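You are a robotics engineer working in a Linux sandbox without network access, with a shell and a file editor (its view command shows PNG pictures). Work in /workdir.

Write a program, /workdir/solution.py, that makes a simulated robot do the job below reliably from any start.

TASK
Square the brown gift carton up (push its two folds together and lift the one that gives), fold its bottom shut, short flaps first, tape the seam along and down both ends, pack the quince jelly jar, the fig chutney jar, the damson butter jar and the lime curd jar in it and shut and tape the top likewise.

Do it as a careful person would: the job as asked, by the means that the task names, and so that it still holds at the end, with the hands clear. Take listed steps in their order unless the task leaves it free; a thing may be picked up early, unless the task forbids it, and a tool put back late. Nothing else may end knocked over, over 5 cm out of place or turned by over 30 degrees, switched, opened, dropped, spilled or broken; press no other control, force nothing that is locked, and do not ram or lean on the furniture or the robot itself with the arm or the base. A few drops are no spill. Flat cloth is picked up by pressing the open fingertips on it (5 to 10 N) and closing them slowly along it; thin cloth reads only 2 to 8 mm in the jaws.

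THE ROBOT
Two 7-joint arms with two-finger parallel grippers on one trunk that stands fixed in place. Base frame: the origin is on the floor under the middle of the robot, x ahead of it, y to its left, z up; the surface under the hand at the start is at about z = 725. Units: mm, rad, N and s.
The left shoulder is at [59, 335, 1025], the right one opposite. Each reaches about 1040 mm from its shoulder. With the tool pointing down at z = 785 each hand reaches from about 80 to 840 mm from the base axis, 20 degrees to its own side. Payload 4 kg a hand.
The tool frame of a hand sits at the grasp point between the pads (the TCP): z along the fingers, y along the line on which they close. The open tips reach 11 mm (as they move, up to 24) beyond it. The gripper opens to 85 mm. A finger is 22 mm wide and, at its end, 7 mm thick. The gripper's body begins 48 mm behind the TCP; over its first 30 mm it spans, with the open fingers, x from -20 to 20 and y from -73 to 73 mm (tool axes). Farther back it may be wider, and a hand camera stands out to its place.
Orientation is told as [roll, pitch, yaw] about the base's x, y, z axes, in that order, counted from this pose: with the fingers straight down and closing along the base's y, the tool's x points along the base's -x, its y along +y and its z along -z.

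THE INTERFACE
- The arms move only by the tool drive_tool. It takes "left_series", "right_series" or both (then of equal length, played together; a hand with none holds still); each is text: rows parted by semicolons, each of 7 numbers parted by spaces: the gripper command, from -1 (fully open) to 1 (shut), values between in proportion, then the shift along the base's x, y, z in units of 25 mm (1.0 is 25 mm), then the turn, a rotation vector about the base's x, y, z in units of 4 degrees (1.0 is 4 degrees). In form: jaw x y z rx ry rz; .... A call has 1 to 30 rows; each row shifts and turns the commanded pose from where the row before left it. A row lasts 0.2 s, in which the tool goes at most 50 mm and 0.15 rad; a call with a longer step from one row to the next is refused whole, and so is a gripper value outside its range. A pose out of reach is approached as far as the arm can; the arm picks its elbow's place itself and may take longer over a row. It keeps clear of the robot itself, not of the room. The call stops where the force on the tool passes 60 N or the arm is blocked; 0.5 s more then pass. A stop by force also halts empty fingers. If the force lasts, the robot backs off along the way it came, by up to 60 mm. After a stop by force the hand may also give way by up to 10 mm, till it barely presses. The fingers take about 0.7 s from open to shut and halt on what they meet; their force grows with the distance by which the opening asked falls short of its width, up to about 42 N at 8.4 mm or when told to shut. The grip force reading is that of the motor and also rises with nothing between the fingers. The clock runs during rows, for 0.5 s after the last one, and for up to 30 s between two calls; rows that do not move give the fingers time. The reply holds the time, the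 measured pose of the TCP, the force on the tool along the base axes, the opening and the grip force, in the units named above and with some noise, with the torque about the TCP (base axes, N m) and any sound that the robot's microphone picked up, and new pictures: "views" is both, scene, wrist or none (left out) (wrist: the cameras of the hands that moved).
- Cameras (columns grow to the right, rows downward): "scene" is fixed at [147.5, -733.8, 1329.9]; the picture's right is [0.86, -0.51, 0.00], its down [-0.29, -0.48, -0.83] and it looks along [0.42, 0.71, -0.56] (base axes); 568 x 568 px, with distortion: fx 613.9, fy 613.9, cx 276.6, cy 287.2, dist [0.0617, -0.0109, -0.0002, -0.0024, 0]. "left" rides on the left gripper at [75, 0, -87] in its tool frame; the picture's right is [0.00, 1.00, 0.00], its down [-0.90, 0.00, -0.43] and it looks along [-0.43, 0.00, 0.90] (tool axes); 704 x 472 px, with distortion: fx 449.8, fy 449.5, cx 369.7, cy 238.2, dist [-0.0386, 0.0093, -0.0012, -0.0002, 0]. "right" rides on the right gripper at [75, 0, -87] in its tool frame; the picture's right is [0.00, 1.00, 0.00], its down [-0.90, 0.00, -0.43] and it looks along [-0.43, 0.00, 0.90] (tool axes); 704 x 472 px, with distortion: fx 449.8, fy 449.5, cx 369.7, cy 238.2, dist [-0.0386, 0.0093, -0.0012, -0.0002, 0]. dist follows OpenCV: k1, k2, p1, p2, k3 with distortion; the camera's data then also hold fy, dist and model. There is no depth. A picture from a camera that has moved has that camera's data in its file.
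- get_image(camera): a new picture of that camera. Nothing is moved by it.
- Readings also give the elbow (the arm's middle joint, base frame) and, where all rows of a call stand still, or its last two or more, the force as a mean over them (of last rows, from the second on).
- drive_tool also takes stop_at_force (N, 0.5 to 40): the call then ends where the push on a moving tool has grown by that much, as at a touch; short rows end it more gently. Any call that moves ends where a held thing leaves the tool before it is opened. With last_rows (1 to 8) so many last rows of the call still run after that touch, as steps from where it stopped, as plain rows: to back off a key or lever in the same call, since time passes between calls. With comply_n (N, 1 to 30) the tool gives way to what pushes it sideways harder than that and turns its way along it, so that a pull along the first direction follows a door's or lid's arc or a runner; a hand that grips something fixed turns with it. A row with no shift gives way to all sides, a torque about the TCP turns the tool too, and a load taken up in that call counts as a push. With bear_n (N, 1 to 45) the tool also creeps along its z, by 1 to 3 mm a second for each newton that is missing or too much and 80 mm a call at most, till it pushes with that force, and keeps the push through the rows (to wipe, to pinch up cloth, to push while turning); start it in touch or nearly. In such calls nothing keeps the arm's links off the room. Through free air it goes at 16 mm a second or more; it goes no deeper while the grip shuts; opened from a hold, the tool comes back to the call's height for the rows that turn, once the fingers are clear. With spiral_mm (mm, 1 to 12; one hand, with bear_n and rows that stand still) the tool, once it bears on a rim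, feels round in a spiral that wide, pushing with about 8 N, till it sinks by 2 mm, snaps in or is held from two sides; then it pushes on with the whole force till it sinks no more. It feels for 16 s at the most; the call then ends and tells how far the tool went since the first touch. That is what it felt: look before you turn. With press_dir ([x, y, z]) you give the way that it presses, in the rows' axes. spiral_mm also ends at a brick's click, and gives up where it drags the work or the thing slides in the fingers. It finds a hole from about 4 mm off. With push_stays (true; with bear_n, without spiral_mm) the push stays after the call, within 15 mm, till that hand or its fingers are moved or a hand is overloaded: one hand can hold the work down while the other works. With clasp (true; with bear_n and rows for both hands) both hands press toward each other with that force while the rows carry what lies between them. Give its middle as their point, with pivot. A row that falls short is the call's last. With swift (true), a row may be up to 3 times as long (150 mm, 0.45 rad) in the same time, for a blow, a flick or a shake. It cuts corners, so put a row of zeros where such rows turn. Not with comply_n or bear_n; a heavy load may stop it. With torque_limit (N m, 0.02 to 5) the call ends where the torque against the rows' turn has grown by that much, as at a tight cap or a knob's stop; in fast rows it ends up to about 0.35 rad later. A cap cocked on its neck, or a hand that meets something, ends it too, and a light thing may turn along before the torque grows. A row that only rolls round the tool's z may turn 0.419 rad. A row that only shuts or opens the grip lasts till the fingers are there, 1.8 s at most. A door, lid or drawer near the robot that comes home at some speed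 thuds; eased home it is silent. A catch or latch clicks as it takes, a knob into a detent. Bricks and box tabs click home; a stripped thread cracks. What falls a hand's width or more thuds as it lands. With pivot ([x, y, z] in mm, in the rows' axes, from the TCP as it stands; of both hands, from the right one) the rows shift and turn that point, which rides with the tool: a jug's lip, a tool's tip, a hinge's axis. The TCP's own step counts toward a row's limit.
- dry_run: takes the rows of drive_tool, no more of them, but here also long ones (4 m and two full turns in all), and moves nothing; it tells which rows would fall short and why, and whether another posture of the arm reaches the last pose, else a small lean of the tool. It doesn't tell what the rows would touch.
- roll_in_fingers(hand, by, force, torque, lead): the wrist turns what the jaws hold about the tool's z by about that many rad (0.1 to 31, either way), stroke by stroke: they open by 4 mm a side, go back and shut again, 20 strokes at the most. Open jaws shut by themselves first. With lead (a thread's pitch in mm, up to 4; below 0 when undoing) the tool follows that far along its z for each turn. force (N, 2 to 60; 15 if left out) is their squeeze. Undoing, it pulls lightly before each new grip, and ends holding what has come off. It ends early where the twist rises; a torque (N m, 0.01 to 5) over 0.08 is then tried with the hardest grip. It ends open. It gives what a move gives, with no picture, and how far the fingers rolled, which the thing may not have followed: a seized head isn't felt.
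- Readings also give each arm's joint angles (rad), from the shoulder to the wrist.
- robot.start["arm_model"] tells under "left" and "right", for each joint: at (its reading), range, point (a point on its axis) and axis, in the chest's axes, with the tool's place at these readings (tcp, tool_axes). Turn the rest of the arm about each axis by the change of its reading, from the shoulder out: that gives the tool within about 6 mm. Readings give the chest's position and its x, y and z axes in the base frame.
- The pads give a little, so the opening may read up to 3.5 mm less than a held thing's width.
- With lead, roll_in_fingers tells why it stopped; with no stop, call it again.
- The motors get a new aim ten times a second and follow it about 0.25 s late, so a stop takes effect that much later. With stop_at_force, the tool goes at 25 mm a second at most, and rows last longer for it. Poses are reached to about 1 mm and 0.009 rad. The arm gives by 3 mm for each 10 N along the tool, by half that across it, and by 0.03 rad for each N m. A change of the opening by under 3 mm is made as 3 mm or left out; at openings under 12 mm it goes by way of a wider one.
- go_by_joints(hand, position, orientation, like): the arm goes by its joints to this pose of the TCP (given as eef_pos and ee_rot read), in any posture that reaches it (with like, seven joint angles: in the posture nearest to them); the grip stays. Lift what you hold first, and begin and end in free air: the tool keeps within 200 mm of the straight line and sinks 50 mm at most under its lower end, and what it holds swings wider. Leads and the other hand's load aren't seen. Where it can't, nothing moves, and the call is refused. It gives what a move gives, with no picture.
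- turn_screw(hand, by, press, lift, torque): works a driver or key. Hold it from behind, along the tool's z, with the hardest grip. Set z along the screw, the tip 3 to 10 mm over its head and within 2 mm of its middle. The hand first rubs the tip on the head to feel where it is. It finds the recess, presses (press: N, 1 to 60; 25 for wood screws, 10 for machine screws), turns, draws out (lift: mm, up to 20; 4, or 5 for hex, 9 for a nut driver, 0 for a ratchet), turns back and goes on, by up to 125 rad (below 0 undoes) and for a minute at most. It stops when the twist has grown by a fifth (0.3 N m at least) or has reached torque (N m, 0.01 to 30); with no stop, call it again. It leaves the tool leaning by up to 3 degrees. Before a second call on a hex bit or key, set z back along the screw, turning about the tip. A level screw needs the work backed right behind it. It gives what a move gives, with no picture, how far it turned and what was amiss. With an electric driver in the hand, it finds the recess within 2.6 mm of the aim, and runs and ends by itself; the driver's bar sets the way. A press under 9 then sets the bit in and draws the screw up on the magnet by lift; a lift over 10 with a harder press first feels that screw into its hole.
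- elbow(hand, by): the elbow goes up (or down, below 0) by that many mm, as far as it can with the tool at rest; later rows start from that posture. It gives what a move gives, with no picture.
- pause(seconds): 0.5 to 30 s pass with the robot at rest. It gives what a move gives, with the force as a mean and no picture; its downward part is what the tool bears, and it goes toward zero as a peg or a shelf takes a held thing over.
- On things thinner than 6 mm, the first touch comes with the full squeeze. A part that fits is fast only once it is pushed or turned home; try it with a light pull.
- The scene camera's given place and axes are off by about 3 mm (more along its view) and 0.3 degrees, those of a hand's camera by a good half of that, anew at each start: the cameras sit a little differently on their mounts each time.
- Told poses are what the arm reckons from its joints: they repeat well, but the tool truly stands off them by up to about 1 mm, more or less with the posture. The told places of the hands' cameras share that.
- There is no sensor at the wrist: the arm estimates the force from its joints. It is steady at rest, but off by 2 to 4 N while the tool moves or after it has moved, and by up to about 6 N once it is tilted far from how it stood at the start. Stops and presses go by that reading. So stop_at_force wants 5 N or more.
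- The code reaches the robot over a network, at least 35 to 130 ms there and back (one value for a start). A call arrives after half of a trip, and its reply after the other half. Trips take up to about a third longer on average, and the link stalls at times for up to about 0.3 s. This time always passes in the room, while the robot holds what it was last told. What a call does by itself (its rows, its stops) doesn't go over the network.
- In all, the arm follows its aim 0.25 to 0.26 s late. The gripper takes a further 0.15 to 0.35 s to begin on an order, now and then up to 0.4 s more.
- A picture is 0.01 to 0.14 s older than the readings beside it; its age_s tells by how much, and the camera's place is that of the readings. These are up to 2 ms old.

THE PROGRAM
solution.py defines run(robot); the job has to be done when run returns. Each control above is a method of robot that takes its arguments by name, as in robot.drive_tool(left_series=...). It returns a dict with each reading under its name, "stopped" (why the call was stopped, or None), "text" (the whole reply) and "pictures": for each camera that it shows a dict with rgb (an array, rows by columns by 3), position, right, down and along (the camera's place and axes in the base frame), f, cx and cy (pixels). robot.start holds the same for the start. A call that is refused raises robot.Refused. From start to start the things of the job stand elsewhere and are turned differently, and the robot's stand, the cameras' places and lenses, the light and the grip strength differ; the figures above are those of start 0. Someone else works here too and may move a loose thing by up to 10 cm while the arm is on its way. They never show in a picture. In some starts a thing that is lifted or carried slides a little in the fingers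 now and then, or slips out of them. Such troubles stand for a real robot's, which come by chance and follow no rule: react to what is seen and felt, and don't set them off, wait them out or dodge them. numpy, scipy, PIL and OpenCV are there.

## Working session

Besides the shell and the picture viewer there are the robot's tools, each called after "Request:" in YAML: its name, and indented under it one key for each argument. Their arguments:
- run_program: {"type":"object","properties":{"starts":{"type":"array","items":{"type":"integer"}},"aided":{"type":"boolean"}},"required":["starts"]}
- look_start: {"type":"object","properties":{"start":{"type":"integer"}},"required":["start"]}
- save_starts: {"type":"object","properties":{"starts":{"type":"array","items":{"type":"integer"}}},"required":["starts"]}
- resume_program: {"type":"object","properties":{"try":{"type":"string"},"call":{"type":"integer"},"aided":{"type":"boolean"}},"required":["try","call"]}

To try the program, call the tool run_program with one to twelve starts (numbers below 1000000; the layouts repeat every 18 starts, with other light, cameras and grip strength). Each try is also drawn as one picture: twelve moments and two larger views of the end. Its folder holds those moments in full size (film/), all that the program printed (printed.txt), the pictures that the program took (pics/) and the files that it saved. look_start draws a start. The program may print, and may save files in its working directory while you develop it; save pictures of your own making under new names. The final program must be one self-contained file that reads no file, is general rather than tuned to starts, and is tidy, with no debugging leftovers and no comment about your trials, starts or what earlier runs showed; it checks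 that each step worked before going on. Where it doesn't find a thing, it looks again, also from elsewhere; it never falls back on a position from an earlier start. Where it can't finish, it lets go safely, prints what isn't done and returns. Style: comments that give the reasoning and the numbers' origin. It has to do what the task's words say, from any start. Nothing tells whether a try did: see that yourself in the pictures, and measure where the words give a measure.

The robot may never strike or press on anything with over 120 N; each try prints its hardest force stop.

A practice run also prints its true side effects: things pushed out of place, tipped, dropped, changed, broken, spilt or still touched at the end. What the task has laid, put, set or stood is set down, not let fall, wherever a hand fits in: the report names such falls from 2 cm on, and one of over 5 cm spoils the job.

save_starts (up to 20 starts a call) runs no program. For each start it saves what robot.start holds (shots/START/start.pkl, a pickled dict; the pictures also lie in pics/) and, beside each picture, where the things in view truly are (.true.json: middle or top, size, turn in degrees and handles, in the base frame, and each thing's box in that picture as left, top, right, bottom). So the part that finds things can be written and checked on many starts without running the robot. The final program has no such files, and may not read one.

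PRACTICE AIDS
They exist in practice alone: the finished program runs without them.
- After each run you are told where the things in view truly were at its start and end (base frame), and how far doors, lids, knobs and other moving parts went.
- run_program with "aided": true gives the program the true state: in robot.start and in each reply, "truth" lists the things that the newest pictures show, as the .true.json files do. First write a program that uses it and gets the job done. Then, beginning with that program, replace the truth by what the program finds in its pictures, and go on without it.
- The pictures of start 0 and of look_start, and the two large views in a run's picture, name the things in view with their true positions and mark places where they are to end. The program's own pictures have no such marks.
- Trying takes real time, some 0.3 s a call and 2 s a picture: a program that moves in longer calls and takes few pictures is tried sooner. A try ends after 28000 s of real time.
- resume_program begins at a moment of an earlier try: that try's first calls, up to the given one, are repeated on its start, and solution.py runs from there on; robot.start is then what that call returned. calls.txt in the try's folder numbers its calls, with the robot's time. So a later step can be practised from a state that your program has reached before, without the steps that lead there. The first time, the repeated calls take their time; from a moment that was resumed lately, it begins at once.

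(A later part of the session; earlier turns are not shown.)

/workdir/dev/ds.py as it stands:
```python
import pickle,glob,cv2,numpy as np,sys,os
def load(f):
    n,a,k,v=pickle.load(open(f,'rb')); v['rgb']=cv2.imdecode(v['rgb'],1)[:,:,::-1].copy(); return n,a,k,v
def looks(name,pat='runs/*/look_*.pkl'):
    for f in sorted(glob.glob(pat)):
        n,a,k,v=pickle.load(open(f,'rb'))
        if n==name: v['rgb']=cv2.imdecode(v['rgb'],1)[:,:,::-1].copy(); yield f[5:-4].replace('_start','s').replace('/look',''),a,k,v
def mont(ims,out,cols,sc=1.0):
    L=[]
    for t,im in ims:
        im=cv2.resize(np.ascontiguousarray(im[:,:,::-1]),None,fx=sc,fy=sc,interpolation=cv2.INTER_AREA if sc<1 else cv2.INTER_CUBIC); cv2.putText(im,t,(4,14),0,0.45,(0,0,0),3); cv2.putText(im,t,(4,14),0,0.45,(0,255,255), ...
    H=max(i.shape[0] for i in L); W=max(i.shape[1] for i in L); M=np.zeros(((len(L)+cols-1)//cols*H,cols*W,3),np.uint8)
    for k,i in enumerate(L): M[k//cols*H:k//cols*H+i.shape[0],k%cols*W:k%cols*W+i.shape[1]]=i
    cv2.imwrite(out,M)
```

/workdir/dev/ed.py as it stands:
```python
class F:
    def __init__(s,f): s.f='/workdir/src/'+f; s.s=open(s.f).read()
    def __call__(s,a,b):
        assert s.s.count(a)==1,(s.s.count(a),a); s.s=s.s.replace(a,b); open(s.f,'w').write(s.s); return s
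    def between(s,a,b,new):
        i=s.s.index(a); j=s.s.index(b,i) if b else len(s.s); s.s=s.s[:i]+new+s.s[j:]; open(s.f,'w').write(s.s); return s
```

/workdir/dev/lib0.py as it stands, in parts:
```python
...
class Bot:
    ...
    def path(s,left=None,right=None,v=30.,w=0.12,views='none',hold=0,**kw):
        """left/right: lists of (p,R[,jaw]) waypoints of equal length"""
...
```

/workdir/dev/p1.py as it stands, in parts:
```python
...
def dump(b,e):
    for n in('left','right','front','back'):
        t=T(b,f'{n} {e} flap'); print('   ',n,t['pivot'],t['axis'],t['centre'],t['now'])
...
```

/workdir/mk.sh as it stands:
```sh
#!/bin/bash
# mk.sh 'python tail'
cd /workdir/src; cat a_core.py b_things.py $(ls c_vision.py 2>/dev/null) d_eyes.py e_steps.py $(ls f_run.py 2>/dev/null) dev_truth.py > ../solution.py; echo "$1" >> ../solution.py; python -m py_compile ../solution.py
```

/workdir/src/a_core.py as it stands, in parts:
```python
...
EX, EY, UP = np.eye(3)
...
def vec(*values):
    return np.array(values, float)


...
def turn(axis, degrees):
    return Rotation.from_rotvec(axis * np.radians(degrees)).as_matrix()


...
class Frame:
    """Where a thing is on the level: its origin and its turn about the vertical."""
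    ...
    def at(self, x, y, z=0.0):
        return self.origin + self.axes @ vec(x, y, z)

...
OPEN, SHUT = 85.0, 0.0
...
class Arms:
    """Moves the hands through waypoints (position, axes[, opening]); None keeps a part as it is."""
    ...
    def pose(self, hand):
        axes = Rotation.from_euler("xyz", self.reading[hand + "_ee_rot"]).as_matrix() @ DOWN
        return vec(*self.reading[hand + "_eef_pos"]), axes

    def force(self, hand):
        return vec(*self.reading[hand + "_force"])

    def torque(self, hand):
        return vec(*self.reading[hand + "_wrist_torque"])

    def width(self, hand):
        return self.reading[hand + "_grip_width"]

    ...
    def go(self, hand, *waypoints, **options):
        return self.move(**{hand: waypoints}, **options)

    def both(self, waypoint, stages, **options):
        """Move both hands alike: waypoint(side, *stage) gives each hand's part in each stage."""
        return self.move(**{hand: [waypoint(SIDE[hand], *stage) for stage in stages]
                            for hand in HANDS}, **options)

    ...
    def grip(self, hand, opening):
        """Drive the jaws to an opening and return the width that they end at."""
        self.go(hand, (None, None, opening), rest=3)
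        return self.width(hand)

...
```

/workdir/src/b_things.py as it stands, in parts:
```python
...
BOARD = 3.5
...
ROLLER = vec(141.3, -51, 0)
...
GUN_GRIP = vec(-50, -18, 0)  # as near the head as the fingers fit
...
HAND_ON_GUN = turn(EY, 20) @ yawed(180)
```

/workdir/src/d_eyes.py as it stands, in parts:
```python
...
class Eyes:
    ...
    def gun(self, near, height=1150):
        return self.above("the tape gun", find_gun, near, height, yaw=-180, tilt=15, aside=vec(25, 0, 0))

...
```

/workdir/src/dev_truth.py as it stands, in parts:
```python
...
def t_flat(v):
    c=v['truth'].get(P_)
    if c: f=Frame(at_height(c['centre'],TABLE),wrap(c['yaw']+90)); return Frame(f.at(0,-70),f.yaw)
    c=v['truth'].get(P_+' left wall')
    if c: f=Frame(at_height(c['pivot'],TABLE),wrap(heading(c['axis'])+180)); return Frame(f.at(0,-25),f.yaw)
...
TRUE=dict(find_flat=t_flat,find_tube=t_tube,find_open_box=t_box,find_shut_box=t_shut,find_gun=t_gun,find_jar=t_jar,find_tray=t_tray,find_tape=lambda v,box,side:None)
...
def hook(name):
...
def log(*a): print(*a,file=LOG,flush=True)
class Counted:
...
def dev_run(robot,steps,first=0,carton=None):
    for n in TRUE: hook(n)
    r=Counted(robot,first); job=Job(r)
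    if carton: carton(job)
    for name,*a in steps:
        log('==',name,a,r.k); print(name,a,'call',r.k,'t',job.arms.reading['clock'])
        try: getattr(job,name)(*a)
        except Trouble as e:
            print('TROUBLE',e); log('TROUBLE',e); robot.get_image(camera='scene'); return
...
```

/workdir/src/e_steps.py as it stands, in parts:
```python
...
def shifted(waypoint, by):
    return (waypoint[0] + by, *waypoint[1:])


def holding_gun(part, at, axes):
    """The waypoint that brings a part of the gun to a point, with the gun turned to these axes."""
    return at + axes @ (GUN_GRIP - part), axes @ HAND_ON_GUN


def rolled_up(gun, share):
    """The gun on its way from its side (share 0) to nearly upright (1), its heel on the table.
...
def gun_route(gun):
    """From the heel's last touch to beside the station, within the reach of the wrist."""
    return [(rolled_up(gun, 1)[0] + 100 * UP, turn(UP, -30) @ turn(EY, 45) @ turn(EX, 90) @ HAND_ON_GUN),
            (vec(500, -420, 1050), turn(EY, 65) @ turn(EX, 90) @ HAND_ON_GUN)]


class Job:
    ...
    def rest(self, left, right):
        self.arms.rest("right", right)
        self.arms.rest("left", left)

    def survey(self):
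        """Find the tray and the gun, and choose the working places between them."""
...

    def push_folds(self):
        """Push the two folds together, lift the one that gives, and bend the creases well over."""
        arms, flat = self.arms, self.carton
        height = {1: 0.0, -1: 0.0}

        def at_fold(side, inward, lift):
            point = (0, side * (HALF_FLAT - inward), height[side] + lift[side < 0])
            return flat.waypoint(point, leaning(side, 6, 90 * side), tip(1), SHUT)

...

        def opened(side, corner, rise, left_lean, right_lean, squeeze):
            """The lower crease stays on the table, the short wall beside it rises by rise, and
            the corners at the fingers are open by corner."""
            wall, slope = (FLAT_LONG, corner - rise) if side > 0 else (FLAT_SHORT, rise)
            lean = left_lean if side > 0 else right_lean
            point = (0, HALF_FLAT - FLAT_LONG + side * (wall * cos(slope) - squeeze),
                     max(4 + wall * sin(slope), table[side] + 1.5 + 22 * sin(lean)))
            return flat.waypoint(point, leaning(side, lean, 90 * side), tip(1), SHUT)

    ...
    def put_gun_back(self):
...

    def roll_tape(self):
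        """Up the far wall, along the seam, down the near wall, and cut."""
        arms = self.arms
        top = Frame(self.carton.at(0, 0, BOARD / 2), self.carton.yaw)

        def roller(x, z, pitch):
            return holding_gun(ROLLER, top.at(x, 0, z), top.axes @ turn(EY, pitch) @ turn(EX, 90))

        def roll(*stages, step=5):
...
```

```bash
cd /workdir; grep "roll_tape" runs/051_start2/log.txt | sed 's/roll_tape//' | awk -F'[][]' '$2>321' | cut -c1-130 | grep -v ":70[67] "| head -14; for s in 2 15 30 36 58; do echo -n "$s: "; awk '/== tape/{if(n)printf "%d+%d ",n,m; n=0;m=0} {n+=gsub(/rip/,"");m+=gsub(/snap/,"")} END{print n"+"m}' runs/051_start$s/log.txt; done; echo; grep push_folds runs/051_start21/log.txt | sed 's/push_folds//' | cut -c1-120; echo; grep push_folds runs/051_start36/log.txt | sed 's/push_folds//' | cut -c1-120 | head -14
```

```text
[331] 808 :696 L(413,-201,847) F0,2,14 w51.1 R*(660,-201,1068) F-2,3,0 w22.0 Ty-0.04
[332] 811 :697 L(413,-201,847) F0,2,14 w51.1 R*(661,-202,962) F-2,2,-0 w22.0 Ty0.01
[333] 812 :700 L(413,-201,847) F0,2,14 w51.1 R*(653,-202,962) F-1,2,-1 w22.0 Ty-0.32
[334] 813 :700 L(413,-201,847) F0,3,14 w51.1 R*(649,-202,963) F-0,3,-0 w22.0 Ty-0.57
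[335] 814 :700 L(413,-201,847) F0,2,14 w51.1 R*(647,-202,963) F0,4,-0 w22.4 Ty-0.76
[336] 815 :700 L(413,-201,847) F0,3,14 w51.1 R*(644,-202,963) F2,3,0 w22.4 Ty-0.94
[337] 816 :700 L(413,-201,847) F0,2,14 w51.1 R*(641,-201,963) F2,3,-0 w22.8 Ty-0.96
[338] 818 :704 L(413,-201,847) F0,2,14 w51.1 R*(641,-202,975) F2,2,-1 w22.8 Ty-0.87
[339] 819 :704 L(413,-201,847) F0,2,14 w51.1 R*(641,-202,987) F4,3,-1 w22.8 Ty-1.12
[340] 820 :704 L(413,-201,847) F0,2,14 w51.1 R*(641,-202,996) F2,3,-1 w22.8 Ty-0.79
[341] 826 :705 L(413,-201,847) F0,2,14 w51.1 R*(589,-201,1032) F2,2,10 w22.0 Ty-0.54
[345] 833 :711 L*(398,-138,847) F2,3,-2 w0.0 R(524,-202,1029) F5,1,6 w30.0 Ty-1.51
[346] 834 :712 L*(398,-139,847) F3,3,-2 w0.0 R(525,-202,1029) F4,1,6 w30.0 Ty-1.53
[347] 835 :712 L*(398,-139,846) F2,2,0 w0.0 R(524,-202,1029) F4,1,6 w30.0 Ty-1.52
2: 17+1 4+2
15: 16+1 17+1
30: 17+1 18+2
36: 16+1 17+1
58: 16+1 18+2

==  [] 53
[54] 104 :510 L*(550,24,778) F1,0,1 w0.0 R*(549,-346,777) F1,1,0 w0.0 Ty0.02
[55] 106 :511 L*(549,24,760) F1,-1,1 w0.0 R*(549,-348,760) F0,1,1 w0.0 Ty-0.04
[56] 108 :512 L*(549,24,750) F-0,1,3 w0.0 R*(549,-348,749) F-0,-0,2 w0.0 Ty0.02
[57] 109 :520 L*(549,20,751) F0,2,-0 w0.0 R*(549,-344,754) F-0,0,-0 w0.0 Ty-0.11
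[58] 110 :520 L*(549,21,751) F0,2,0 w0.0 R*(550,-344,752) F-0,1,0 w0.0 Ty-0.04
[59] 112 :526 L*(550,16,751) F-0,8,2 w0.0 R*(549,-340,752) F0,-7,1 w0.0 Ty0.05
[60] 114 :529 L*(550,16,769) F1,8,1 w0.0 R*(549,-339,753) F1,-7,1 w0.0 Ty0.22
[61] 116 :529 L*(551,16,768) F1,15,1 w0.0 R*(549,-339,752) F0,-14,-0 w0.0 Ty-0.11
[62] 118 :529 L*(552,16,780) F1,19,2 w0.0 R*(549,-339,760) F1,-19,-2 w0.0 Ty0.08
[63] 120 :529 L*(553,16,792) F1,24,1 w0.0 R*(550,-338,768) F0,-23,-4 w0.0 Ty0.02
[64] 121 :543 L*(554,17,808) F0,22,0 w0.0 R*(550,-342,800) F0,-22,-2 w0.0 Ty0.15
[65] 123 :545 L*(554,21,830) F1,30,0 w0.0 R*(550,-342,824) F-0,-28,-2 w0.0 Ty-0.07

==  [] 32
[33] 70 :510 L*(493,-46,777) F1,0,0 w0.0 R*(500,-416,778) F0,-1,1 w0.0 Ty0.11
[34] 71 :511 L*(493,-47,760) F0,0,0 w0.0 R*(501,-416,761) F-0,-1,0 w0.0 Ty0.1
[35] 73 :512 L*(493,-46,750) F1,1,2 w0.0 R*(500,-417,750) F1,-1,2 w0.0 Ty0.21
[36] 74 :520 L*(493,-51,751) F1,1,-1 w0.0 R*(500,-412,754) F-0,-1,-0 w0.0 Ty-0.03
[37] 75 :520 L*(493,-51,751) F1,1,-1 w0.0 R*(500,-412,754) F-0,-1,-0 w0.0 Ty-0.03
[38] 76 :520 L*(493,-51,752) F1,0,-1 w0.0 R*(500,-413,753) F0,-1,0 w0.0 Ty0.08
[39] 78 :526 L*(494,-54,751) F1,8,2 w0.0 R*(500,-409,753) F-0,-10,1 w0.0 Ty-0.05
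[40] 80 :529 L*(494,-54,769) F0,9,0 w0.0 R*(500,-409,754) F-0,-9,0 w0.0 Ty-0.12
[41] 82 :529 L*(496,-54,768) F-1,14,-0 w0.0 R*(500,-408,754) F-0,-16,0 w0.0 Ty-0.15
[42] 84 :529 L*(497,-54,779) F0,21,0 w0.0 R*(500,-408,762) F-0,-21,-1 w0.0 Ty-0.15
[43] 86 :529 L*(497,-57,793) F0,23,3 w0.0 R*(500,-406,770) F-1,-23,2 w0.0 Ty-0.31
[44] 87 :543 L*(496,-62,811) F1,13,3 w0.0 R*(501,-402,803) F-1,-12,2 w0.0 Ty-0.03
[45] 89 :545 L*(494,-70,834) F-0,3,-1 w0.0 R*(500,-391,826) F0,-4,0 w0.0 Ty0.08
```

```bash
cd /workdir; f(){ grep -E "roll_tape|put_gun" runs/051_start$1/log.txt | awk -F'[][]' -v a=$2 -v b=$3 '$2>=a && $2<=b' | sed -E 's/roll_tape//; s/ L\*?\(([0-9]+),[^R]*R/ L\1 R/' | cut -c1-110; }; echo "-- 2 bottom"; f 2 175 197; echo "-- 2 top"; f 2 341 344;  f 2 353 383 | grep -E "heard"; echo "-- 58 top"; f 58 307 380 | grep -E "heard" | tail -8; echo "-- 30 top"; f 30 305 380 | grep -E "heard" | tail -7
```

```text
-- 2 bottom
[175] 389 :728 L399 R*(185,-189,980) F-6,1,0 w22.0 Ty0.35 heard: rip
[176] 390 :728 L400 R*(186,-189,980) F-7,2,-0 w22.4 Ty0.45
[177] 391 :728 L400 R*(187,-189,980) F-8,1,0 w22.4 Ty0.5
[178] 392 :728 L401 R*(190,-190,979) F-7,1,-1 w22.4 Ty0.49
[179] 393 :728 L401 R*(190,-189,980) F-9,1,-0 w22.4 Ty0.64
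[180] 395 :725 L401 R*(191,-189,965) F-9,2,0 w22.4 Ty0.62 heard: rip
[181] 396 :725 L401 R*(191,-189,948) F-6,2,-1 w22.4 Ty0.46 heard: rip
[182] 397 :728 L401 R*(192,-189,949) F-7,2,-0 w22.4 Ty0.53
[183] 398 :728 L401 R*(193,-189,949) F-8,2,-0 w22.4 Ty0.69
[184] 404 :731 L401 R*(318,-193,1056) F-5,3,-1 w22.4 Ty0.48 heard: snap
[185] 406 :734 L401 R*(321,-193,1056) F-7,2,2 w22.4 Ty0.8
[186] 407 :734 L401 R*(324,-193,1057) F-7,1,1 w22.8 Ty0.79
[187] 408 :734 L401 R*(328,-193,1056) F-7,2,0 w23.2 Ty0.77
[188] 409 :734 L401 R*(330,-193,1057) F-7,3,1 w23.6 Ty0.87
[189] 410 :734 L401 R*(333,-194,1056) F-8,2,0 w24.0 Ty0.91
[190] 411 :737 L400 R*(302,-192,1134) F-1,2,-0 w22.0 Ty-0.01
[191] 413 :738 L400 R(302,-193,1134) F-1,2,-0 w22.0 Ty0.17
[192] 418 put_gun_back:678 L400 R*(482,-525,862) F-2,1,0 w22.0 Ty0.21
[193] 424 put_gun_back:680 L400 R*(431,-566,754) F-1,-0,3 w22.0 Ty-0.23
[194] 426 put_gun_back:681 L400 R*(431,-566,754) F-1,-1,2 w49.6 Ty-0.19
[195] 428 put_gun_back:682 L400 R*(430,-566,953) F-1,-0,-0 w49.6 Ty-0.25
-- 2 top
[341] 826 :705 L413 R*(589,-201,1032) F2,2,10 w22.0 Ty-0.54
[342] 827 :707 L413 R*(574,-202,1032) F5,1,13 w23.2 Ty-1.09
[343] 829 :707 L413 R*(550,-202,1031) F4,0,12 w26.4 Ty-1.24
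[344] 830 :707 L413 R*(525,-203,1030) F5,1,7 w30.0 Ty-1.52
[359] 861 :728 L398 R*(183,-201,910) F-7,3,-0 w22.0 Ty0.22 heard: rip
[362] 864 :725 L398 R*(185,-201,896) F-8,1,1 w22.4 Ty0.58 heard: rip
[365] 868 :725 L399 R*(188,-201,880) F-8,0,-0 w22.8 Ty0.44 heard: rip, snap, rip
[367] 875 :731 L399 R*(315,-202,987) F-4,3,2 w22.4 Ty0.17 heard: snap
-- 58 top
[340] 802 :715 L399 R*(372,-201,1016) F2,-2,8 w22.4 Ty-0.66 heard: rip, rip
[341] 804 :715 L399 R*(316,-201,999) F2,-2,5 w22.4 Ty-0.77 heard: rip
[342] 808 :715 L399 R*(251,-201,967) F2,-2,1 w22.4 Ty-0.67 heard: rip, rip
[343] 811 :715 L399 R*(205,-201,926) F2,-2,0 w22.4 Ty-0.65 heard: rip
[348] 818 :728 L399 R*(185,-201,911) F-4,-4,-5 w22.1 Ty0.89 heard: rip
[350] 820 :725 L399 R*(186,-201,896) F-3,-5,-4 w22.4 Ty0.75 heard: rip
[352] 823 :725 L399 R*(187,-201,880) F-6,-5,-2 w22.4 Ty0.77 heard: rip, snap, rip
[354] 830 :731 L400 R*(314,-201,987) F-4,-4,-5 w22.4 Ty0.88 heard: snap
-- 30 top
[337] 803 :715 L399 R*(316,-202,1000) F0,1,5 w22.4 Ty-0.5 heard: rip
[338] 807 :715 L399 R*(250,-202,967) F0,1,4 w22.4 Ty-0.6 heard: rip, rip
[339] 810 :715 L399 R*(206,-202,926) F-1,0,2 w22.4 Ty-0.64 heard: rip
[345] 818 :728 L399 R*(187,-202,911) F-6,1,-3 w22.1 Ty0.95 heard: rip
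[348] 821 :725 L399 R*(189,-202,896) F-8,0,-2 w22.4 Ty0.99 heard: rip
[350] 824 :725 L399 R*(190,-202,880) F-8,2,-4 w22.4 Ty1.24 heard: rip, snap, rip
[351] 830 :731 L399 R*(315,-202,986) F-6,1,-6 w22.4 Ty1.18 heard: snap
```

```bash
cd /workdir; python - <<'E'
import sys; sys.path.insert(0,'dev')
from ds import *
ims=[]
for t,a,k,v in looks('find_gun','runs/051_start2/look_*.pkl'):
    if v['position'][2]>1000: ims.append((t,v['rgb'][0:300,200:550]))
for t,a,k,v in looks('find_tape','runs/051_start2/look_*.pkl'): ims.append((t,v['rgb'][100:400,180:530]))
for t,a,k,v in list(looks('find_shut_box','runs/051_start2/look_*.pkl'))[1:4]: ims.append((t,v['rgb'][70:370,200:550]))
mont(ims,'tmp/m.png',4,1.0)
E
```

```text
(no output)
```

View /workdir/tmp/m.png

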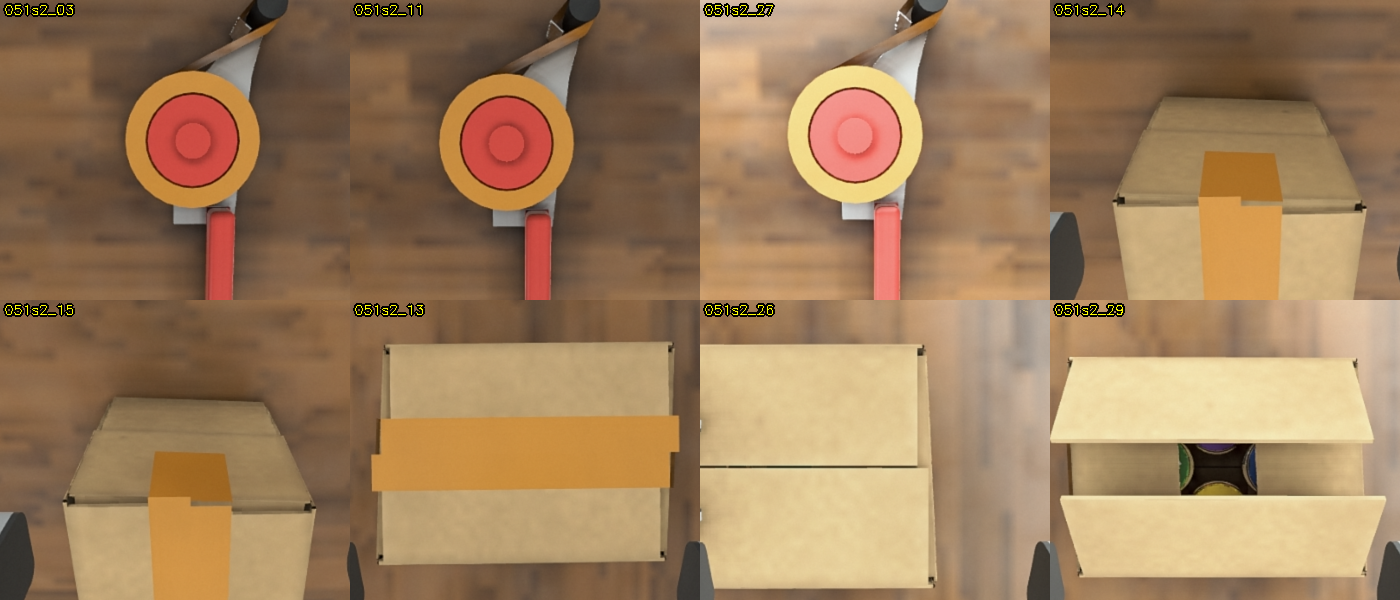

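```bash
cd /workdir; for s in 15 30 36 58; do echo "-- $s"; grep -E "roll_tape:73[14]" runs/051_start$s/log.txt | awk -F'[][]' '$2<200' | sed -E 's/roll_tape//; s/ L\*?\(([0-9]+),[^R]*R/ L\1 R/' | cut -c1-110 | sed -n '1p;$p'; done; echo; grep -E "take_gun|roll_tape:69[67]" runs/051_start2/log.txt | sed -E 's/ L\*?\(([0-9]+),[^R]*R/ R/' | cut -c1-130 | grep -v "rest\|look" | awk 'NR>0' | grep -E ":(66[0-9]|67[0-9]|69[67]) " | tail -22; grep "find_gun" runs/051_start2/log.txt;  grep "find_shut" runs/051_start2/log.txt | head -3
```

```text
-- 15
[166] 367 :731 L395 R*(313,-219,1056) F-4,-2,-4 w22.0 Ty0.74 heard: snap
[171] 372 :734 L396 R*(326,-219,1057) F-5,0,-2 w23.6 Ty1.29
-- 30
[168] 365 :731 L398 R*(311,-198,1056) F-4,2,-3 w22.1 Ty0.91 heard: snap
[173] 370 :734 L398 R*(324,-198,1057) F-11,2,-2 w23.1 Ty1.8
-- 36
[169] 366 :731 L398 R*(313,-199,1056) F-5,-5,-3 w22.4 Ty0.83 heard: snap
[174] 372 :734 L398 R*(328,-199,1057) F-6,-5,-1 w24.0 Ty1.31
-- 58
[168] 365 :731 L398 R*(315,-195,1055) F-3,-2,-4 w22.4 Ty0.85 heard: snap
[173] 370 :734 L398 R*(330,-195,1056) F-6,-2,0 w24.1 Ty1.21

[134] 305 take_gun:665 R*(479,-430,1081) F-0,1,1 w85.2 Ty-0.1
[135] 310 take_gun:665 R*(480,-430,1080) F-2,0,-0 w85.2 Ty-0.34
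[136] 312 take_gun:666 R*(456,-548,1046) F-2,0,-1 w85.2 Ty-0.47
[137] 314 take_gun:666 R*(455,-549,876) F-1,-1,0 w85.2 Ty-0.16
[138] 317 take_gun:668 R*(430,-568,814) F-2,0,0 w50.4 Ty-0.31
[139] 319 take_gun:669 R*(429,-568,754) F-2,2,-2 w50.4 Ty-0.22
[140] 321 take_gun:670 R*(429,-568,754) F-2,1,-2 w22.0 Ty-0.36
[141] 327 take_gun:672 R*(481,-528,954) F-2,2,0 w22.0 Ty0.22
[142] 330 take_gun:672 R*(500,-421,1050) F-2,2,0 w22.0 Ty0.03
[143] 332 roll_tape:696 R*(656,-206,1136) F-1,2,0 w22.0 Ty-0.12
[144] 334 roll_tape:697 R*(657,-206,1030) F-3,3,-1 w22.0 Ty-0.06
[322] 783 take_gun:665 R*(481,-430,1080) F0,2,1 w85.2 Ty-0.04
[323] 788 take_gun:665 R*(480,-429,1080) F-1,0,-0 w85.2 Ty-0.18
[324] 789 take_gun:666 R*(455,-550,1047) F-1,2,0 w85.2 Ty-0.17
[325] 792 take_gun:666 R*(458,-550,877) F-2,-2,-0 w85.2 Ty-0.3
[326] 793 take_gun:668 R*(434,-567,814) F-2,-2,-1 w50.4 Ty-0.3
[327] 795 take_gun:669 R*(434,-568,754) F0,1,-1 w50.4 Ty-0.08
[328] 797 take_gun:670 R*(434,-567,754) F0,1,-1 w22.0 Ty-0.18
[329] 804 take_gun:672 R*(485,-527,954) F-2,1,-2 w22.0 Ty0.07
[330] 806 take_gun:672 R*(500,-422,1051) F-2,2,0 w22.0 Ty-0.12
[331] 808 roll_tape:696 R*(660,-201,1068) F-2,3,0 w22.0 Ty-0.04
[332] 811 roll_tape:697 R*(661,-202,962) F-2,2,-0 w22.0 Ty0.01
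find_gun () true [480.0, -549.0, 754.0] 0.0 
find_gun () true [480.0, -549.0, 754.0] 0.0 
find_gun () true [480.0, -549.0, 754.0] 0.0 
find_gun () true [484.0, -548.0, 754.0] 0.0 
find_gun () true [484.0, -548.0, 754.0] 0.0 
find_shut_box ('bottom',) true [460.8, -199.2, 892.0] -1.8 flaps=[90.0, 90.0, 90.3, 90.3]
find_shut_box ('bottom',) true [465.8, -191.0, 892.0] 0.6 flaps=[89.9, 90.0, 90.3, 90.3]
find_shut_box ('top',) true [464.0, -199.2, 823.0] 0.0 flaps=[90.0, 90.0, 90.3, 90.3]
```

```bash
cd /workdir; cat > tmp/tail.py <<'E'
def run(robot):
    a=Arms(robot); top=Frame((464,-199.2,823+BOARD/2),0)
    def roller(x,z,pitch,y=0): return holding_gun(ROLLER, top.at(x,y,z), top.axes @ turn(EY, pitch) @ turn(EX, 90))
    def T():
        o=robot.get_image(camera='scene')
        for t in o['truth']:
            if 'gun' in t['name']: print({k:v for k,v in t.items() if k not in('box',)})
    def roll(*s):
        a.sounds.clear(); a.go('right',roller(*s),step=5,rest=1); print(s,np.round(a.force('right')),a.torque('right'),a.width('right'),a.sounds)
    T()
    for x in (110,106,103,100): roll(x,-41,104)
    T()
    roll(115,-30,104); roll(100,-30,104)
    roll(115,-30,114); roll(100,-30,114)
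    roll(115,-30,96); roll(100,-30,96)
E
./mk.sh "$(cat tmp/tail.py)"
```

```text
(no output)
```

Request:
resume_program:
  try: "051_start2"
  call: 332
  aided: true

```text
start 2: the program ran to its end; ended at 833 s after 16 calls; force stops 0; side effects: pc carton back top is still touched; pc carton front top is still touched; pc gun is still touched; picture: runs/052_start2/film.png
truly, at the start (base frame, mm): brown gift carton middle [513.0, -157.0, 727.0], turned 177.0 degrees; quince jelly jar middle [432.0, 168.0, 760.0], turned 179.0 degrees; brown gift carton inside top [515.0, -115.0, 798.0], turned 177.0 degrees; fig chutney jar middle [347.0, 153.0, 760.0], turned -172.0 degrees; damson butter jar middle [448.0, 80.0, 760.0], turned -163.0 degrees; lime curd jar middle [364.0, 64.0, 760.0], turned -154.0 degrees; brown gift carton left top flap middle [535.0, -238.0, 733.0], turned to 0.0 degrees (shut 90.0, open 0.0); brown gift carton left wall middle [538.0, -158.0, 733.0], turned to 2.0 degrees (shut 90.0, open 0.0); brown gift carton front top flap middle [509.0, -241.0, 727.0], turned to 0.0 degrees (shut 90.0, open 0.0); yellow jar tray middle [398.0, 116.0, 731.0], turned -169.0 degrees; brown gift carton back top flap middle [369.0, -234.0, 736.0], turned to 0.0 degrees (shut 90.0, open 0.0); brown gift carton back wall middle [373.0, -150.0, 736.0], turned to 178.0 degrees (shut 90.0, open 0.0); brown gift carton left bottom flap middle [542.0, -78.0, 733.0], turned to 0.0 degrees (shut 90.0, open 0.0); brown gift carton front bottom flap middle [517.0, -73.0, 727.0], turned to 0.0 degrees (shut 90.0, open 0.0); brown gift carton back bottom flap middle [377.0, -66.0, 736.0], turned to 0.0 degrees (shut 90.0, open 0.0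); parcel leaflet middle [830.0, -250.0, 858.0], turned -90.0 degrees
truly, at the end (base frame, mm): brown gift carton middle [467.0, -271.0, 775.0], turned 180.0 degrees; quince jelly jar middle [464.0, -236.0, 759.0], turned 174.0 degrees; brown gift carton inside top [467.0, -199.0, 733.0], turned 180.0 degrees; fig chutney jar middle [463.0, -163.0, 759.0], turned -172.0 degrees; damson butter jar middle [510.0, -199.0, 763.0], turned -166.0 degrees; lime curd jar middle [419.0, -199.0, 763.0], turned -150.0 degrees; brown gift carton right top flap middle [403.0, -198.0, 819.0], turned to 89.6 degrees (shut 90.0, open 0.0); brown gift carton back top flap middle [461.0, -163.0, 824.0], turned to 89.2 degrees (shut 90.0, open 0.0); brown gift carton front top flap middle [467.0, -235.0, 825.0], turned to 87.4 degrees (shut 90.0, open 0.0); brown gift carton right wall middle [367.0, -199.0, 775.0], turned to 87.3 degrees (shut 90.0, open 0.0); brown gift carton back wall middle [461.0, -128.0, 775.0], turned to 92.7 degrees (shut 90.0, open 0.0); brown gift carton left top flap middle [525.0, -201.0, 819.0], turned to 89.6 degrees (shut 90.0, open 0.0); red tape gun middle [631.0, -191.0, 877.0], turned 109.0 degrees; brown gift carton back bottom flap middle [461.0, -163.0, 727.0], turned to 90.0 degrees (shut 90.0, open 0.0); brown gift carton front bottom flap middle [467.0, -235.0, 727.0], turned to 90.0 degrees (shut 90.0, open 0.0); brown gift carton left bottom flap middle [525.0, -201.0, 730.0], turned to 89.7 degrees (shut 90.0, open 0.0)
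truly, parts that move: brown gift carton left top flap turns from 90 (shut) to 0 (open) degrees: 0 at the start, 0 to 99.9 on the way, 89.6 at the end; brown gift carton left wall turns from 90 (shut) to 0 (open) degrees: 2 at the start, 2 to 135 on the way, 87.3 at the end; brown gift carton front top flap turns from 90 (shut) to 0 (open) degrees: 0 at the start, -66.7 to 90.6 on the way, 87.4 at the end; brown gift carton back top flap turns from 90 (shut) to 0 (open) degrees: 0 at the start, -64.4 to 90.3 on the way, 89.2 at the end; brown gift carton back wall turns from 90 (shut) to 0 (open) degrees: 178 at the start, 45 to 178 on the way, 92.7 at the end; brown gift carton left bottom flap turns from 90 (shut) to 0 (open) degrees: 0 at the start, 0 to 100.3 on the way, 89.7 at the end; brown gift carton front bottom flap turns from 90 (shut) to 0 (open) degrees: 0 at the start, -1.5 to 90.6 on the way, 90 at the end; brown gift carton back bottom flap turns from 90 (shut) to 0 (open) degrees: 0 at the start, -3.2 to 90.3 on the way, 90 at the end
{'name': 'red tape gun', 'centre': [664.0, -193.0, 904.0], 'size': [307.0, 125.0, 58.0], 'yaw': 155.0, 'tilt': 96, 'foot_top_z': [738.0, 1071.0], 'handles': [[670.0, -204.0, 999.0]]}
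(110, -41, 104) [0. 2. 5.] [-0.2  -0.12 -0.49] 22.8 []
(106, -41, 104) [-0.  2.  6.] [-0.3  -0.1  -0.61] 23.2 []
(103, -41, 104) [0. 2. 8.] [-0.36 -0.18 -0.65] 23.6 []
(100, -41, 104) [ 1.  2. 10.] [-0.13 -0.3  -0.59] 24.0 []
{'name': 'red tape gun', 'centre': [646.0, -193.0, 870.0], 'size': [307.0, 125.0, 58.0], 'yaw': 144.0, 'tilt': 96, 'foot_top_z': [707.0, 1033.0], 'handles': [[643.0, -202.0, 965.0]]}
(115, -30, 104) [2. 3. 7.] [-0.41 -0.24 -0.18] 22.4 []
(100, -30, 104) [ 2.  3. 10.] [-0.2  -0.26 -0.44] 24.0 []
(115, -30, 114) [2. 3. 6.] [-0.55 -0.31 -0.36] 23.2 []
(100, -30, 114) [ 6.  3. 13.] [-0.14 -0.36 -0.38] 24.4 []
(115, -30, 96) [-0.  1.  3.] [-0.36 -0.17 -0.57] 21.6 []
(100, -30, 96) [4. 2. 6.] [-0.04 -0.95 -0.34] 22.4 []
```

```bash
cd /workdir; cat > tmp/tail.py <<'E'
def inhand(a,tag,keep=False):
    a.go('right',(None,None),rest=1,views='both'); p,R=a.pose('right'); G=R@HAND_ON_GUN.T; o=p-G@GUN_GRIP
    for t in a.reading['truth']:
        if 'gun' in t['name']:
            c=G.T@(vec(*t['centre'])-o); h=G.T@(vec(*t['handles'][0])-o)
            if keep: v=dict(a.reading['pictures']['right']); v['c']=c; v['h']=h; v['pose']=(p,R); pickle.dump(v,open(f'hand_{tag}.pkl','wb'))
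            return f"c{np.round(c).astype(int).tolist()} sag {np.degrees(np.arctan2(h[2]-c[2],c[0]-h[0])):.1f}"
def run(robot):
    for n in TRUE: hook(n)
    job=Job(Counted(robot,0)); job.survey(); a=job.arms
    for k in range(3):
        a.rest("right", -180); gun=job.gun=job.eyes.gun(job.gun.origin)
        take = (*holding_gun(vec(0, 0, 0), gun.origin, gun.axes), 50)
        a.go("right", shifted(take, 60 * UP)); a.go("right", take, step=12); a.grip('right',SHUT); out=[inhand(a,f'{k}a',True)]
        for part in ((.1,.2,.3),(.4,.5,.6),(.7,.8,.9,1)):
            a.go('right',*(rolled_up(gun,s) for s in part),swing=0.08); out.append(inhand(a,''))
        a.go('right',*gun_route(gun),swing=0.08); out.append(inhand(a,f'{k}b',True)); print(a.reading['right_grip_force'],*out,sep=' | ')
        job.put_gun_back()
E
./mk.sh "$(cat tmp/tail.py)"
```

```text
(no output)
```

Request:
run_program:
  starts: [2,36]
  aided: true

```text
start 2: the program ran to its end; ended at 142 s after 64 calls; force stops 0; side effects: none; picture: runs/053_start2/film.png
truly, at the start (base frame, mm): brown gift carton middle [513.0, -157.0, 727.0], turned 177.0 degrees; quince jelly jar middle [432.0, 168.0, 760.0], turned 179.0 degrees; brown gift carton inside top [515.0, -115.0, 798.0], turned 177.0 degrees; fig chutney jar middle [347.0, 153.0, 760.0], turned -172.0 degrees; damson butter jar middle [448.0, 80.0, 760.0], turned -163.0 degrees; lime curd jar middle [364.0, 64.0, 760.0], turned -154.0 degrees; brown gift carton left top flap middle [535.0, -238.0, 733.0], turned to 0.0 degrees (shut 90.0, open 0.0); brown gift carton left wall middle [538.0, -158.0, 733.0], turned to 2.0 degrees (shut 90.0, open 0.0); brown gift carton front top flap middle [509.0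, -241.0, 727.0], turned to 0.0 degrees (shut 90.0, open 0.0); yellow jar tray middle [398.0, 116.0, 731.0], turned -169.0 degrees; brown gift carton back top flap middle [369.0, -234.0, 736.0], turned to 0.0 degrees (shut 90.0, open 0.0); brown gift carton back wall middle [373.0, -150.0, 736.0], turned to 178.0 degrees (shut 90.0, open 0.0); brown gift carton left bottom flap middle [542.0, -78.0, 733.0], turned to 0.0 degrees (shut 90.0, open 0.0); brown gift carton front bottom flap middle [517.0, -73.0, 727.0], turned to 0.0 degrees (shut 90.0, open 0.0); brown gift carton back bottom flap middle [377.0, -66.0, 736.0], turned to 0.0 degrees (shut 90.0, open 0.0); parcel leaflet middle [830.0, -250.0, 858.0], turned -90.0 degrees
truly, at the end (base frame, mm): quince jelly jar middle [432.0, 168.0, 760.0], turned 179.0 degrees; brown gift carton inside top [515.0, -115.0, 798.0], turned 177.0 degrees; fig chutney jar middle [347.0, 153.0, 760.0], turned -172.0 degrees; damson butter jar middle [448.0, 80.0, 760.0], turned -163.0 degrees; lime curd jar middle [364.0, 64.0, 760.0], turned -154.0 degrees; red tape gun middle [487.0, -551.0, 754.0], turned 0.0 degrees; yellow jar tray middle [398.0, 116.0, 731.0], turned -169.0 degrees; brown gift carton back top flap middle [369.0, -234.0, 736.0], turned to 0.0 degrees (shut 90.0, open 0.0); brown gift carton front top flap middle [509.0, -241.0, 727.0], turned to 0.0 degrees (shut 90.0, open 0.0); brown gift carton left top flap middle [535.0, -238.0, 733.0], turned to 0.0 degrees (shut 90.0, open 0.0); brown gift carton back bottom flap middle [377.0, -66.0, 736.0], turned to 0.0 degrees (shut 90.0, open 0.0)
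truly, parts that move: brown gift carton left top flap turns from 90 (shut) to 0 (open) degrees: 0 at the start, 0 to 0 on the way, 0 at the end; brown gift carton left wall turns from 90 (shut) to 0 (open) degrees: 2 at the start, 2 to 2 on the way, 2 at the end; brown gift carton front top flap turns from 90 (shut) to 0 (open) degrees: 0 at the start, 0 to 0 on the way, 0 at the end; brown gift carton back top flap turns from 90 (shut) to 0 (open) degrees: 0 at the start, 0 to 0 on the way, 0 at the end; brown gift carton back wall turns from 90 (shut) to 0 (open) degrees: 178 at the start, 178 to 178 on the way, 178 at the end; brown gift carton left bottom flap turns from 90 (shut) to 0 (open) degrees: 0 at the start, 0 to 0 on the way, 0 at the end; brown gift carton front bottom flap turns from 90 (shut) to 0 (open) degrees: 0 at the start, 0 to 0 on the way, 0 at the end; brown gift carton back bottom flap turns from 90 (shut) to 0 (open) degrees: 0 at the start, 0 to 0 on the way, 0 at the end
25.9 | c[-1, -1, 0] sag 0.1 | c[0, -1, -2] sag 1.3 | c[0, 0, -2] sag 2.0 | c[1, -1, -3] sag 2.8 | c[1, -1, -4] sag 3.4
26.3 | c[0, -1, 0] sag 0.1 | c[0, -1, -1] sag 1.0 | c[1, -1, -3] sag 2.3 | c[1, 0, -3] sag 2.6 | c[2, -1, -3] sag 3.0
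26.0 | c[-1, 0, 1] sag 0.3 | c[-1, -1, 0] sag 1.0 | c[-1, -1, -3] sag 1.4 | c[0, -1, -3] sag 1.6 | c[3, -2, -4] sag 3.2

start 36: the program ran to its end; ended at 138 s after 63 calls; force stops 0; side effects: none; picture: runs/053_start36/film.png
truly, at the start (base frame, mm): brown gift carton middle [524.0, -174.0, 727.0], turned -74.0 degrees; quince jelly jar middle [526.0, 157.0, 760.0], turned -144.0 degrees; brown gift carton inside top [483.0, -185.0, 798.0], turned -74.0 degrees; fig chutney jar middle [469.0, 93.0, 760.0], turned -135.0 degrees; damson butter jar middle [593.0, 97.0, 760.0], turned -126.0 degrees; lime curd jar middle [536.0, 33.0, 760.0], turned -117.0 degrees; brown gift carton back bottom flap middle [480.0, -331.0, 736.0], turned to 0.0 degrees (shut 90.0, open 0.0); brown gift carton left bottom flap middle [440.0, -171.0, 733.0], turned to 0.0 degrees (shut 90.0, open 0.0); brown gift carton front bottom flap middle [443.0, -196.0, 727.0], turned to 0.0 degrees (shut 90.0, open 0.0); brown gift carton back wall middle [561.0, -309.0, 736.0], turned to 178.0 degrees (shut 90.0, open 0.0); brown gift carton left wall middle [517.0, -150.0, 733.0], turned to 2.0 degrees (shut 90.0, open 0.0); brown gift carton left top flap middle [594.0, -128.0, 733.0], turned to 0.0 degrees (shut 90.0, open 0.0); brown gift carton back top flap middle [642.0, -286.0, 736.0], turned to 0.0 degrees (shut 90.0, open 0.0); brown gift carton front top flap middle [604.0, -151.0, 727.0], turned to 0.0 degrees (shut 90.0, open 0.0); yellow jar tray middle [531.0, 95.0, 731.0], turned -132.0 degrees; red tape gun middle [484.0, -523.0, 754.0], turned -4.0 degrees
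truly, at the end (base frame, mm): brown gift carton middle [524.0, -174.0, 727.0], turned -74.0 degrees; quince jelly jar middle [526.0, 157.0, 760.0], turned -144.0 degrees; brown gift carton inside top [483.0, -185.0, 798.0], turned -74.0 degrees; fig chutney jar middle [469.0, 93.0, 760.0], turned -135.0 degrees; damson butter jar middle [593.0, 97.0, 760.0], turned -126.0 degrees; lime curd jar middle [536.0, 33.0, 760.0], turned -117.0 degrees; red tape gun middle [484.0, -526.0, 754.0], turned -4.0 degrees; brown gift carton back bottom flap middle [480.0, -331.0, 736.0], turned to 0.0 degrees (shut 90.0, open 0.0); brown gift carton back wall middle [561.0, -309.0, 736.0], turned to 178.0 degrees (shut 90.0, open 0.0); yellow jar tray middle [531.0, 95.0, 731.0], turned -132.0 degrees; brown gift carton back top flap middle [642.0, -286.0, 736.0], turned to 0.0 degrees (shut 90.0, open 0.0); brown gift carton front bottom flap middle [443.0, -196.0, 727.0], turned to 0.0 degrees (shut 90.0, open 0.0); teal shorts middle [661.0, 363.0, 761.0], its own corners (two of the hem, then the upper outer ends) [[621.0, 315.0, 730.0], [731.0, 335.0, 730.0], [748.0, 312.0, 754.0], [618.0, 271.0, 734.0]], the middle of its top edge [746.0, 355.0, 774.0], 20% lying open; brown gift carton left bottom flap middle [440.0, -171.0, 733.0], turned to 0.0 degrees (shut 90.0, open 0.0)
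truly, parts that move: brown gift carton back bottom flap turns from 90 (shut) to 0 (open) degrees: 0 at the start, 0 to 0 on the way, 0 at the end; brown gift carton left bottom flap turns from 90 (shut) to 0 (open) degrees: 0 at the start, 0 to 0 on the way, 0 at the end; brown gift carton front bottom flap turns from 90 (shut) to 0 (open) degrees: 0 at the start, 0 to 0 on the way, 0 at the end; brown gift carton back wall turns from 90 (shut) to 0 (open) degrees: 178 at the start, 178 to 178 on the way, 178 at the end; brown gift carton left wall turns from 90 (shut) to 0 (open) degrees: 2 at the start, 2 to 2 on the way, 2 at the end; brown gift carton left top flap turns from 90 (shut) to 0 (open) degrees: 0 at the start, 0 to 0 on the way, 0 at the end; brown gift carton back top flap turns from 90 (shut) to 0 (open) degrees: 0 at the start, 0 to 0 on the way, 0 at the end; brown gift carton front top flap turns from 90 (shut) to 0 (open) degrees: 0 at the start, 0 to 0 on the way, 0 at the end
29.6 | c[1, 0, 0] sag 0.1 | c[1, 0, -2] sag 0.9 | c[1, -1, -3] sag 2.3 | c[2, -1, -5] sag 3.8 | c[2, 0, -5] sag 4.0
29.3 | c[0, -1, 0] sag -0.1 | c[0, -1, -1] sag 1.2 | c[0, -1, -2] sag 1.8 | c[1, -1, -4] sag 2.8 | c[0, -1, -3] sag 2.6
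29.7 | c[1, -1, 1] sag -0.1 | c[0, -1, 0] sag 0.3 | c[1, -1, -1] sag 1.9 | c[2, 0, -2] sag 2.0 | c[1, -1, -2] sag 2.6
```

```bash
cd /workdir; python - <<'E'
import sys; sys.path.insert(0,'dev')
from ds import *
ims=[(n,pickle.load(open(f'runs/053_start36/hand_{n}.pkl','rb'))['rgb']) for n in('0a','0b')]
mont(ims,'tmp/m.png',2,0.9)
E
```

```text
(no output)
```

View /workdir/tmp/m.png

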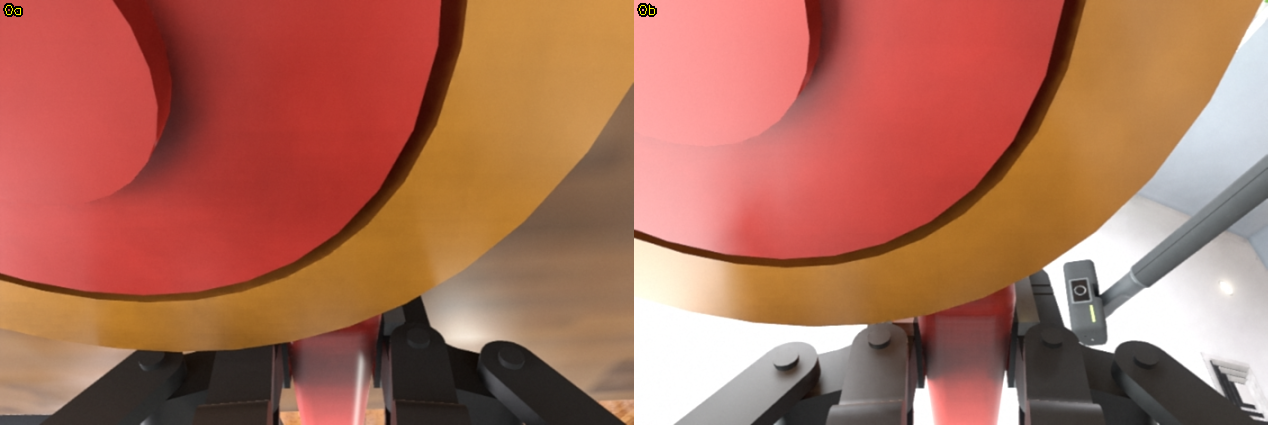

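```bash
cd /workdir; for d in runs/049_start{1,2,15} runs/051_start{2,15,30,36,58,21}; do echo -n "${d:5}: "; grep push_folds $d/log.txt | tail -n +3 | python -c "
import sys,re
L=[list(map(int,re.findall(r'-?\d+',re.sub(r'w[\d.]+|Ty.*|^.*push_folds:','',l)))) for l in sys.stdin]
i=[k for k,l in enumerate(L) if l[5]>5][0]
print('z',L[0][3],L[0][9],L[i][3],L[i][9],' '.join(f'{l[2]-l[8]}/{l[5]}' for l in L[i:i+9]))"; done; grep -h "grip_force\|crease" dev/e2[0-9].py | head -3
```

```text
049_start1: z 760 760 751 753 356/7 355/8 354/15 352/18 349/21 339/13 320/2 279/-1 242/0
049_start2: z 760 760 752 753 355/10 355/8 354/16 353/22 348/23 339/13 321/4 281/3 243/3
049_start15: z 759 760 751 753 356/8 356/6 355/16 354/20 349/23 340/13 322/2 282/3 246/4
051_start2: z 759 760 752 753 355/10 355/8 354/16 353/22 347/24 339/14 322/5 282/2 244/4
051_start15: z 759 760 751 753 356/8 356/8 355/15 355/19 349/22 340/14 322/4 280/3 243/5
051_start30: z 761 760 751 754 355/7 355/6 354/14 352/18 348/23 338/14 321/3 280/1 243/1
051_start36: z 760 761 751 753 355/8 355/9 354/14 354/21 349/23 340/13 321/3 280/1 244/2
051_start58: z 760 760 751 753 356/8 355/6 355/13 355/20 349/24 340/12 321/4 282/0 244/2
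051_start21: z 760 760 751 752 356/8 355/8 355/15 355/19 354/24 359/22 363/30
        b.go('left',g); b.grip('left',jawof(45)); print(name,b.last['left_grip_width'],b.last['left_grip_force'])
```

```bash
cd /workdir; grep "find_flat" runs/051_start21/log.txt | tail -4; python - <<'E'
exec(open('dev/ed.py').read())
r=F('dev_truth.py')
r("log('==',name,a,r.k); print(name,a,'call',r.k,'t',job.arms.reading['clock'])","log('==',name,a,r.k)")
s=open('src/e_steps.py').read()
body=s[s.index('    def push_folds'):s.index('        def opened(')]
open('tmp/tail.py','w').write('class J2(Job):\n'+body+'''        for i in (24,28,32,36,40,44):
            arms.both(at_fold,[(i,(44,16))],step=3,rest=2); print(i,np.round(arms.pose('left')[0]-arms.pose('right')[0],1),arms.force('left'),arms.force('right'),table,height)
            if (arms.pose('left')[0]-arms.pose('right')[0])[1]<346: break
def run(robot):
    j=J2(robot); o=robot.get_image(camera='right'); j.carton=t_flat(dict(truth={t['name']:t for t in o['truth']})); j.push_folds()
''')
E
./mk.sh "$(cat tmp/tail.py)"
```

```text
find_flat () true [382.1, -192.8, 725.0] -28.0 
find_flat () true [382.1, -192.8, 725.0] -28.0 
find_flat () true [540.8, -163.0, 725.0] -1.0 
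find_flat () true [549.0, -161.0, 725.0] 0.0 
```

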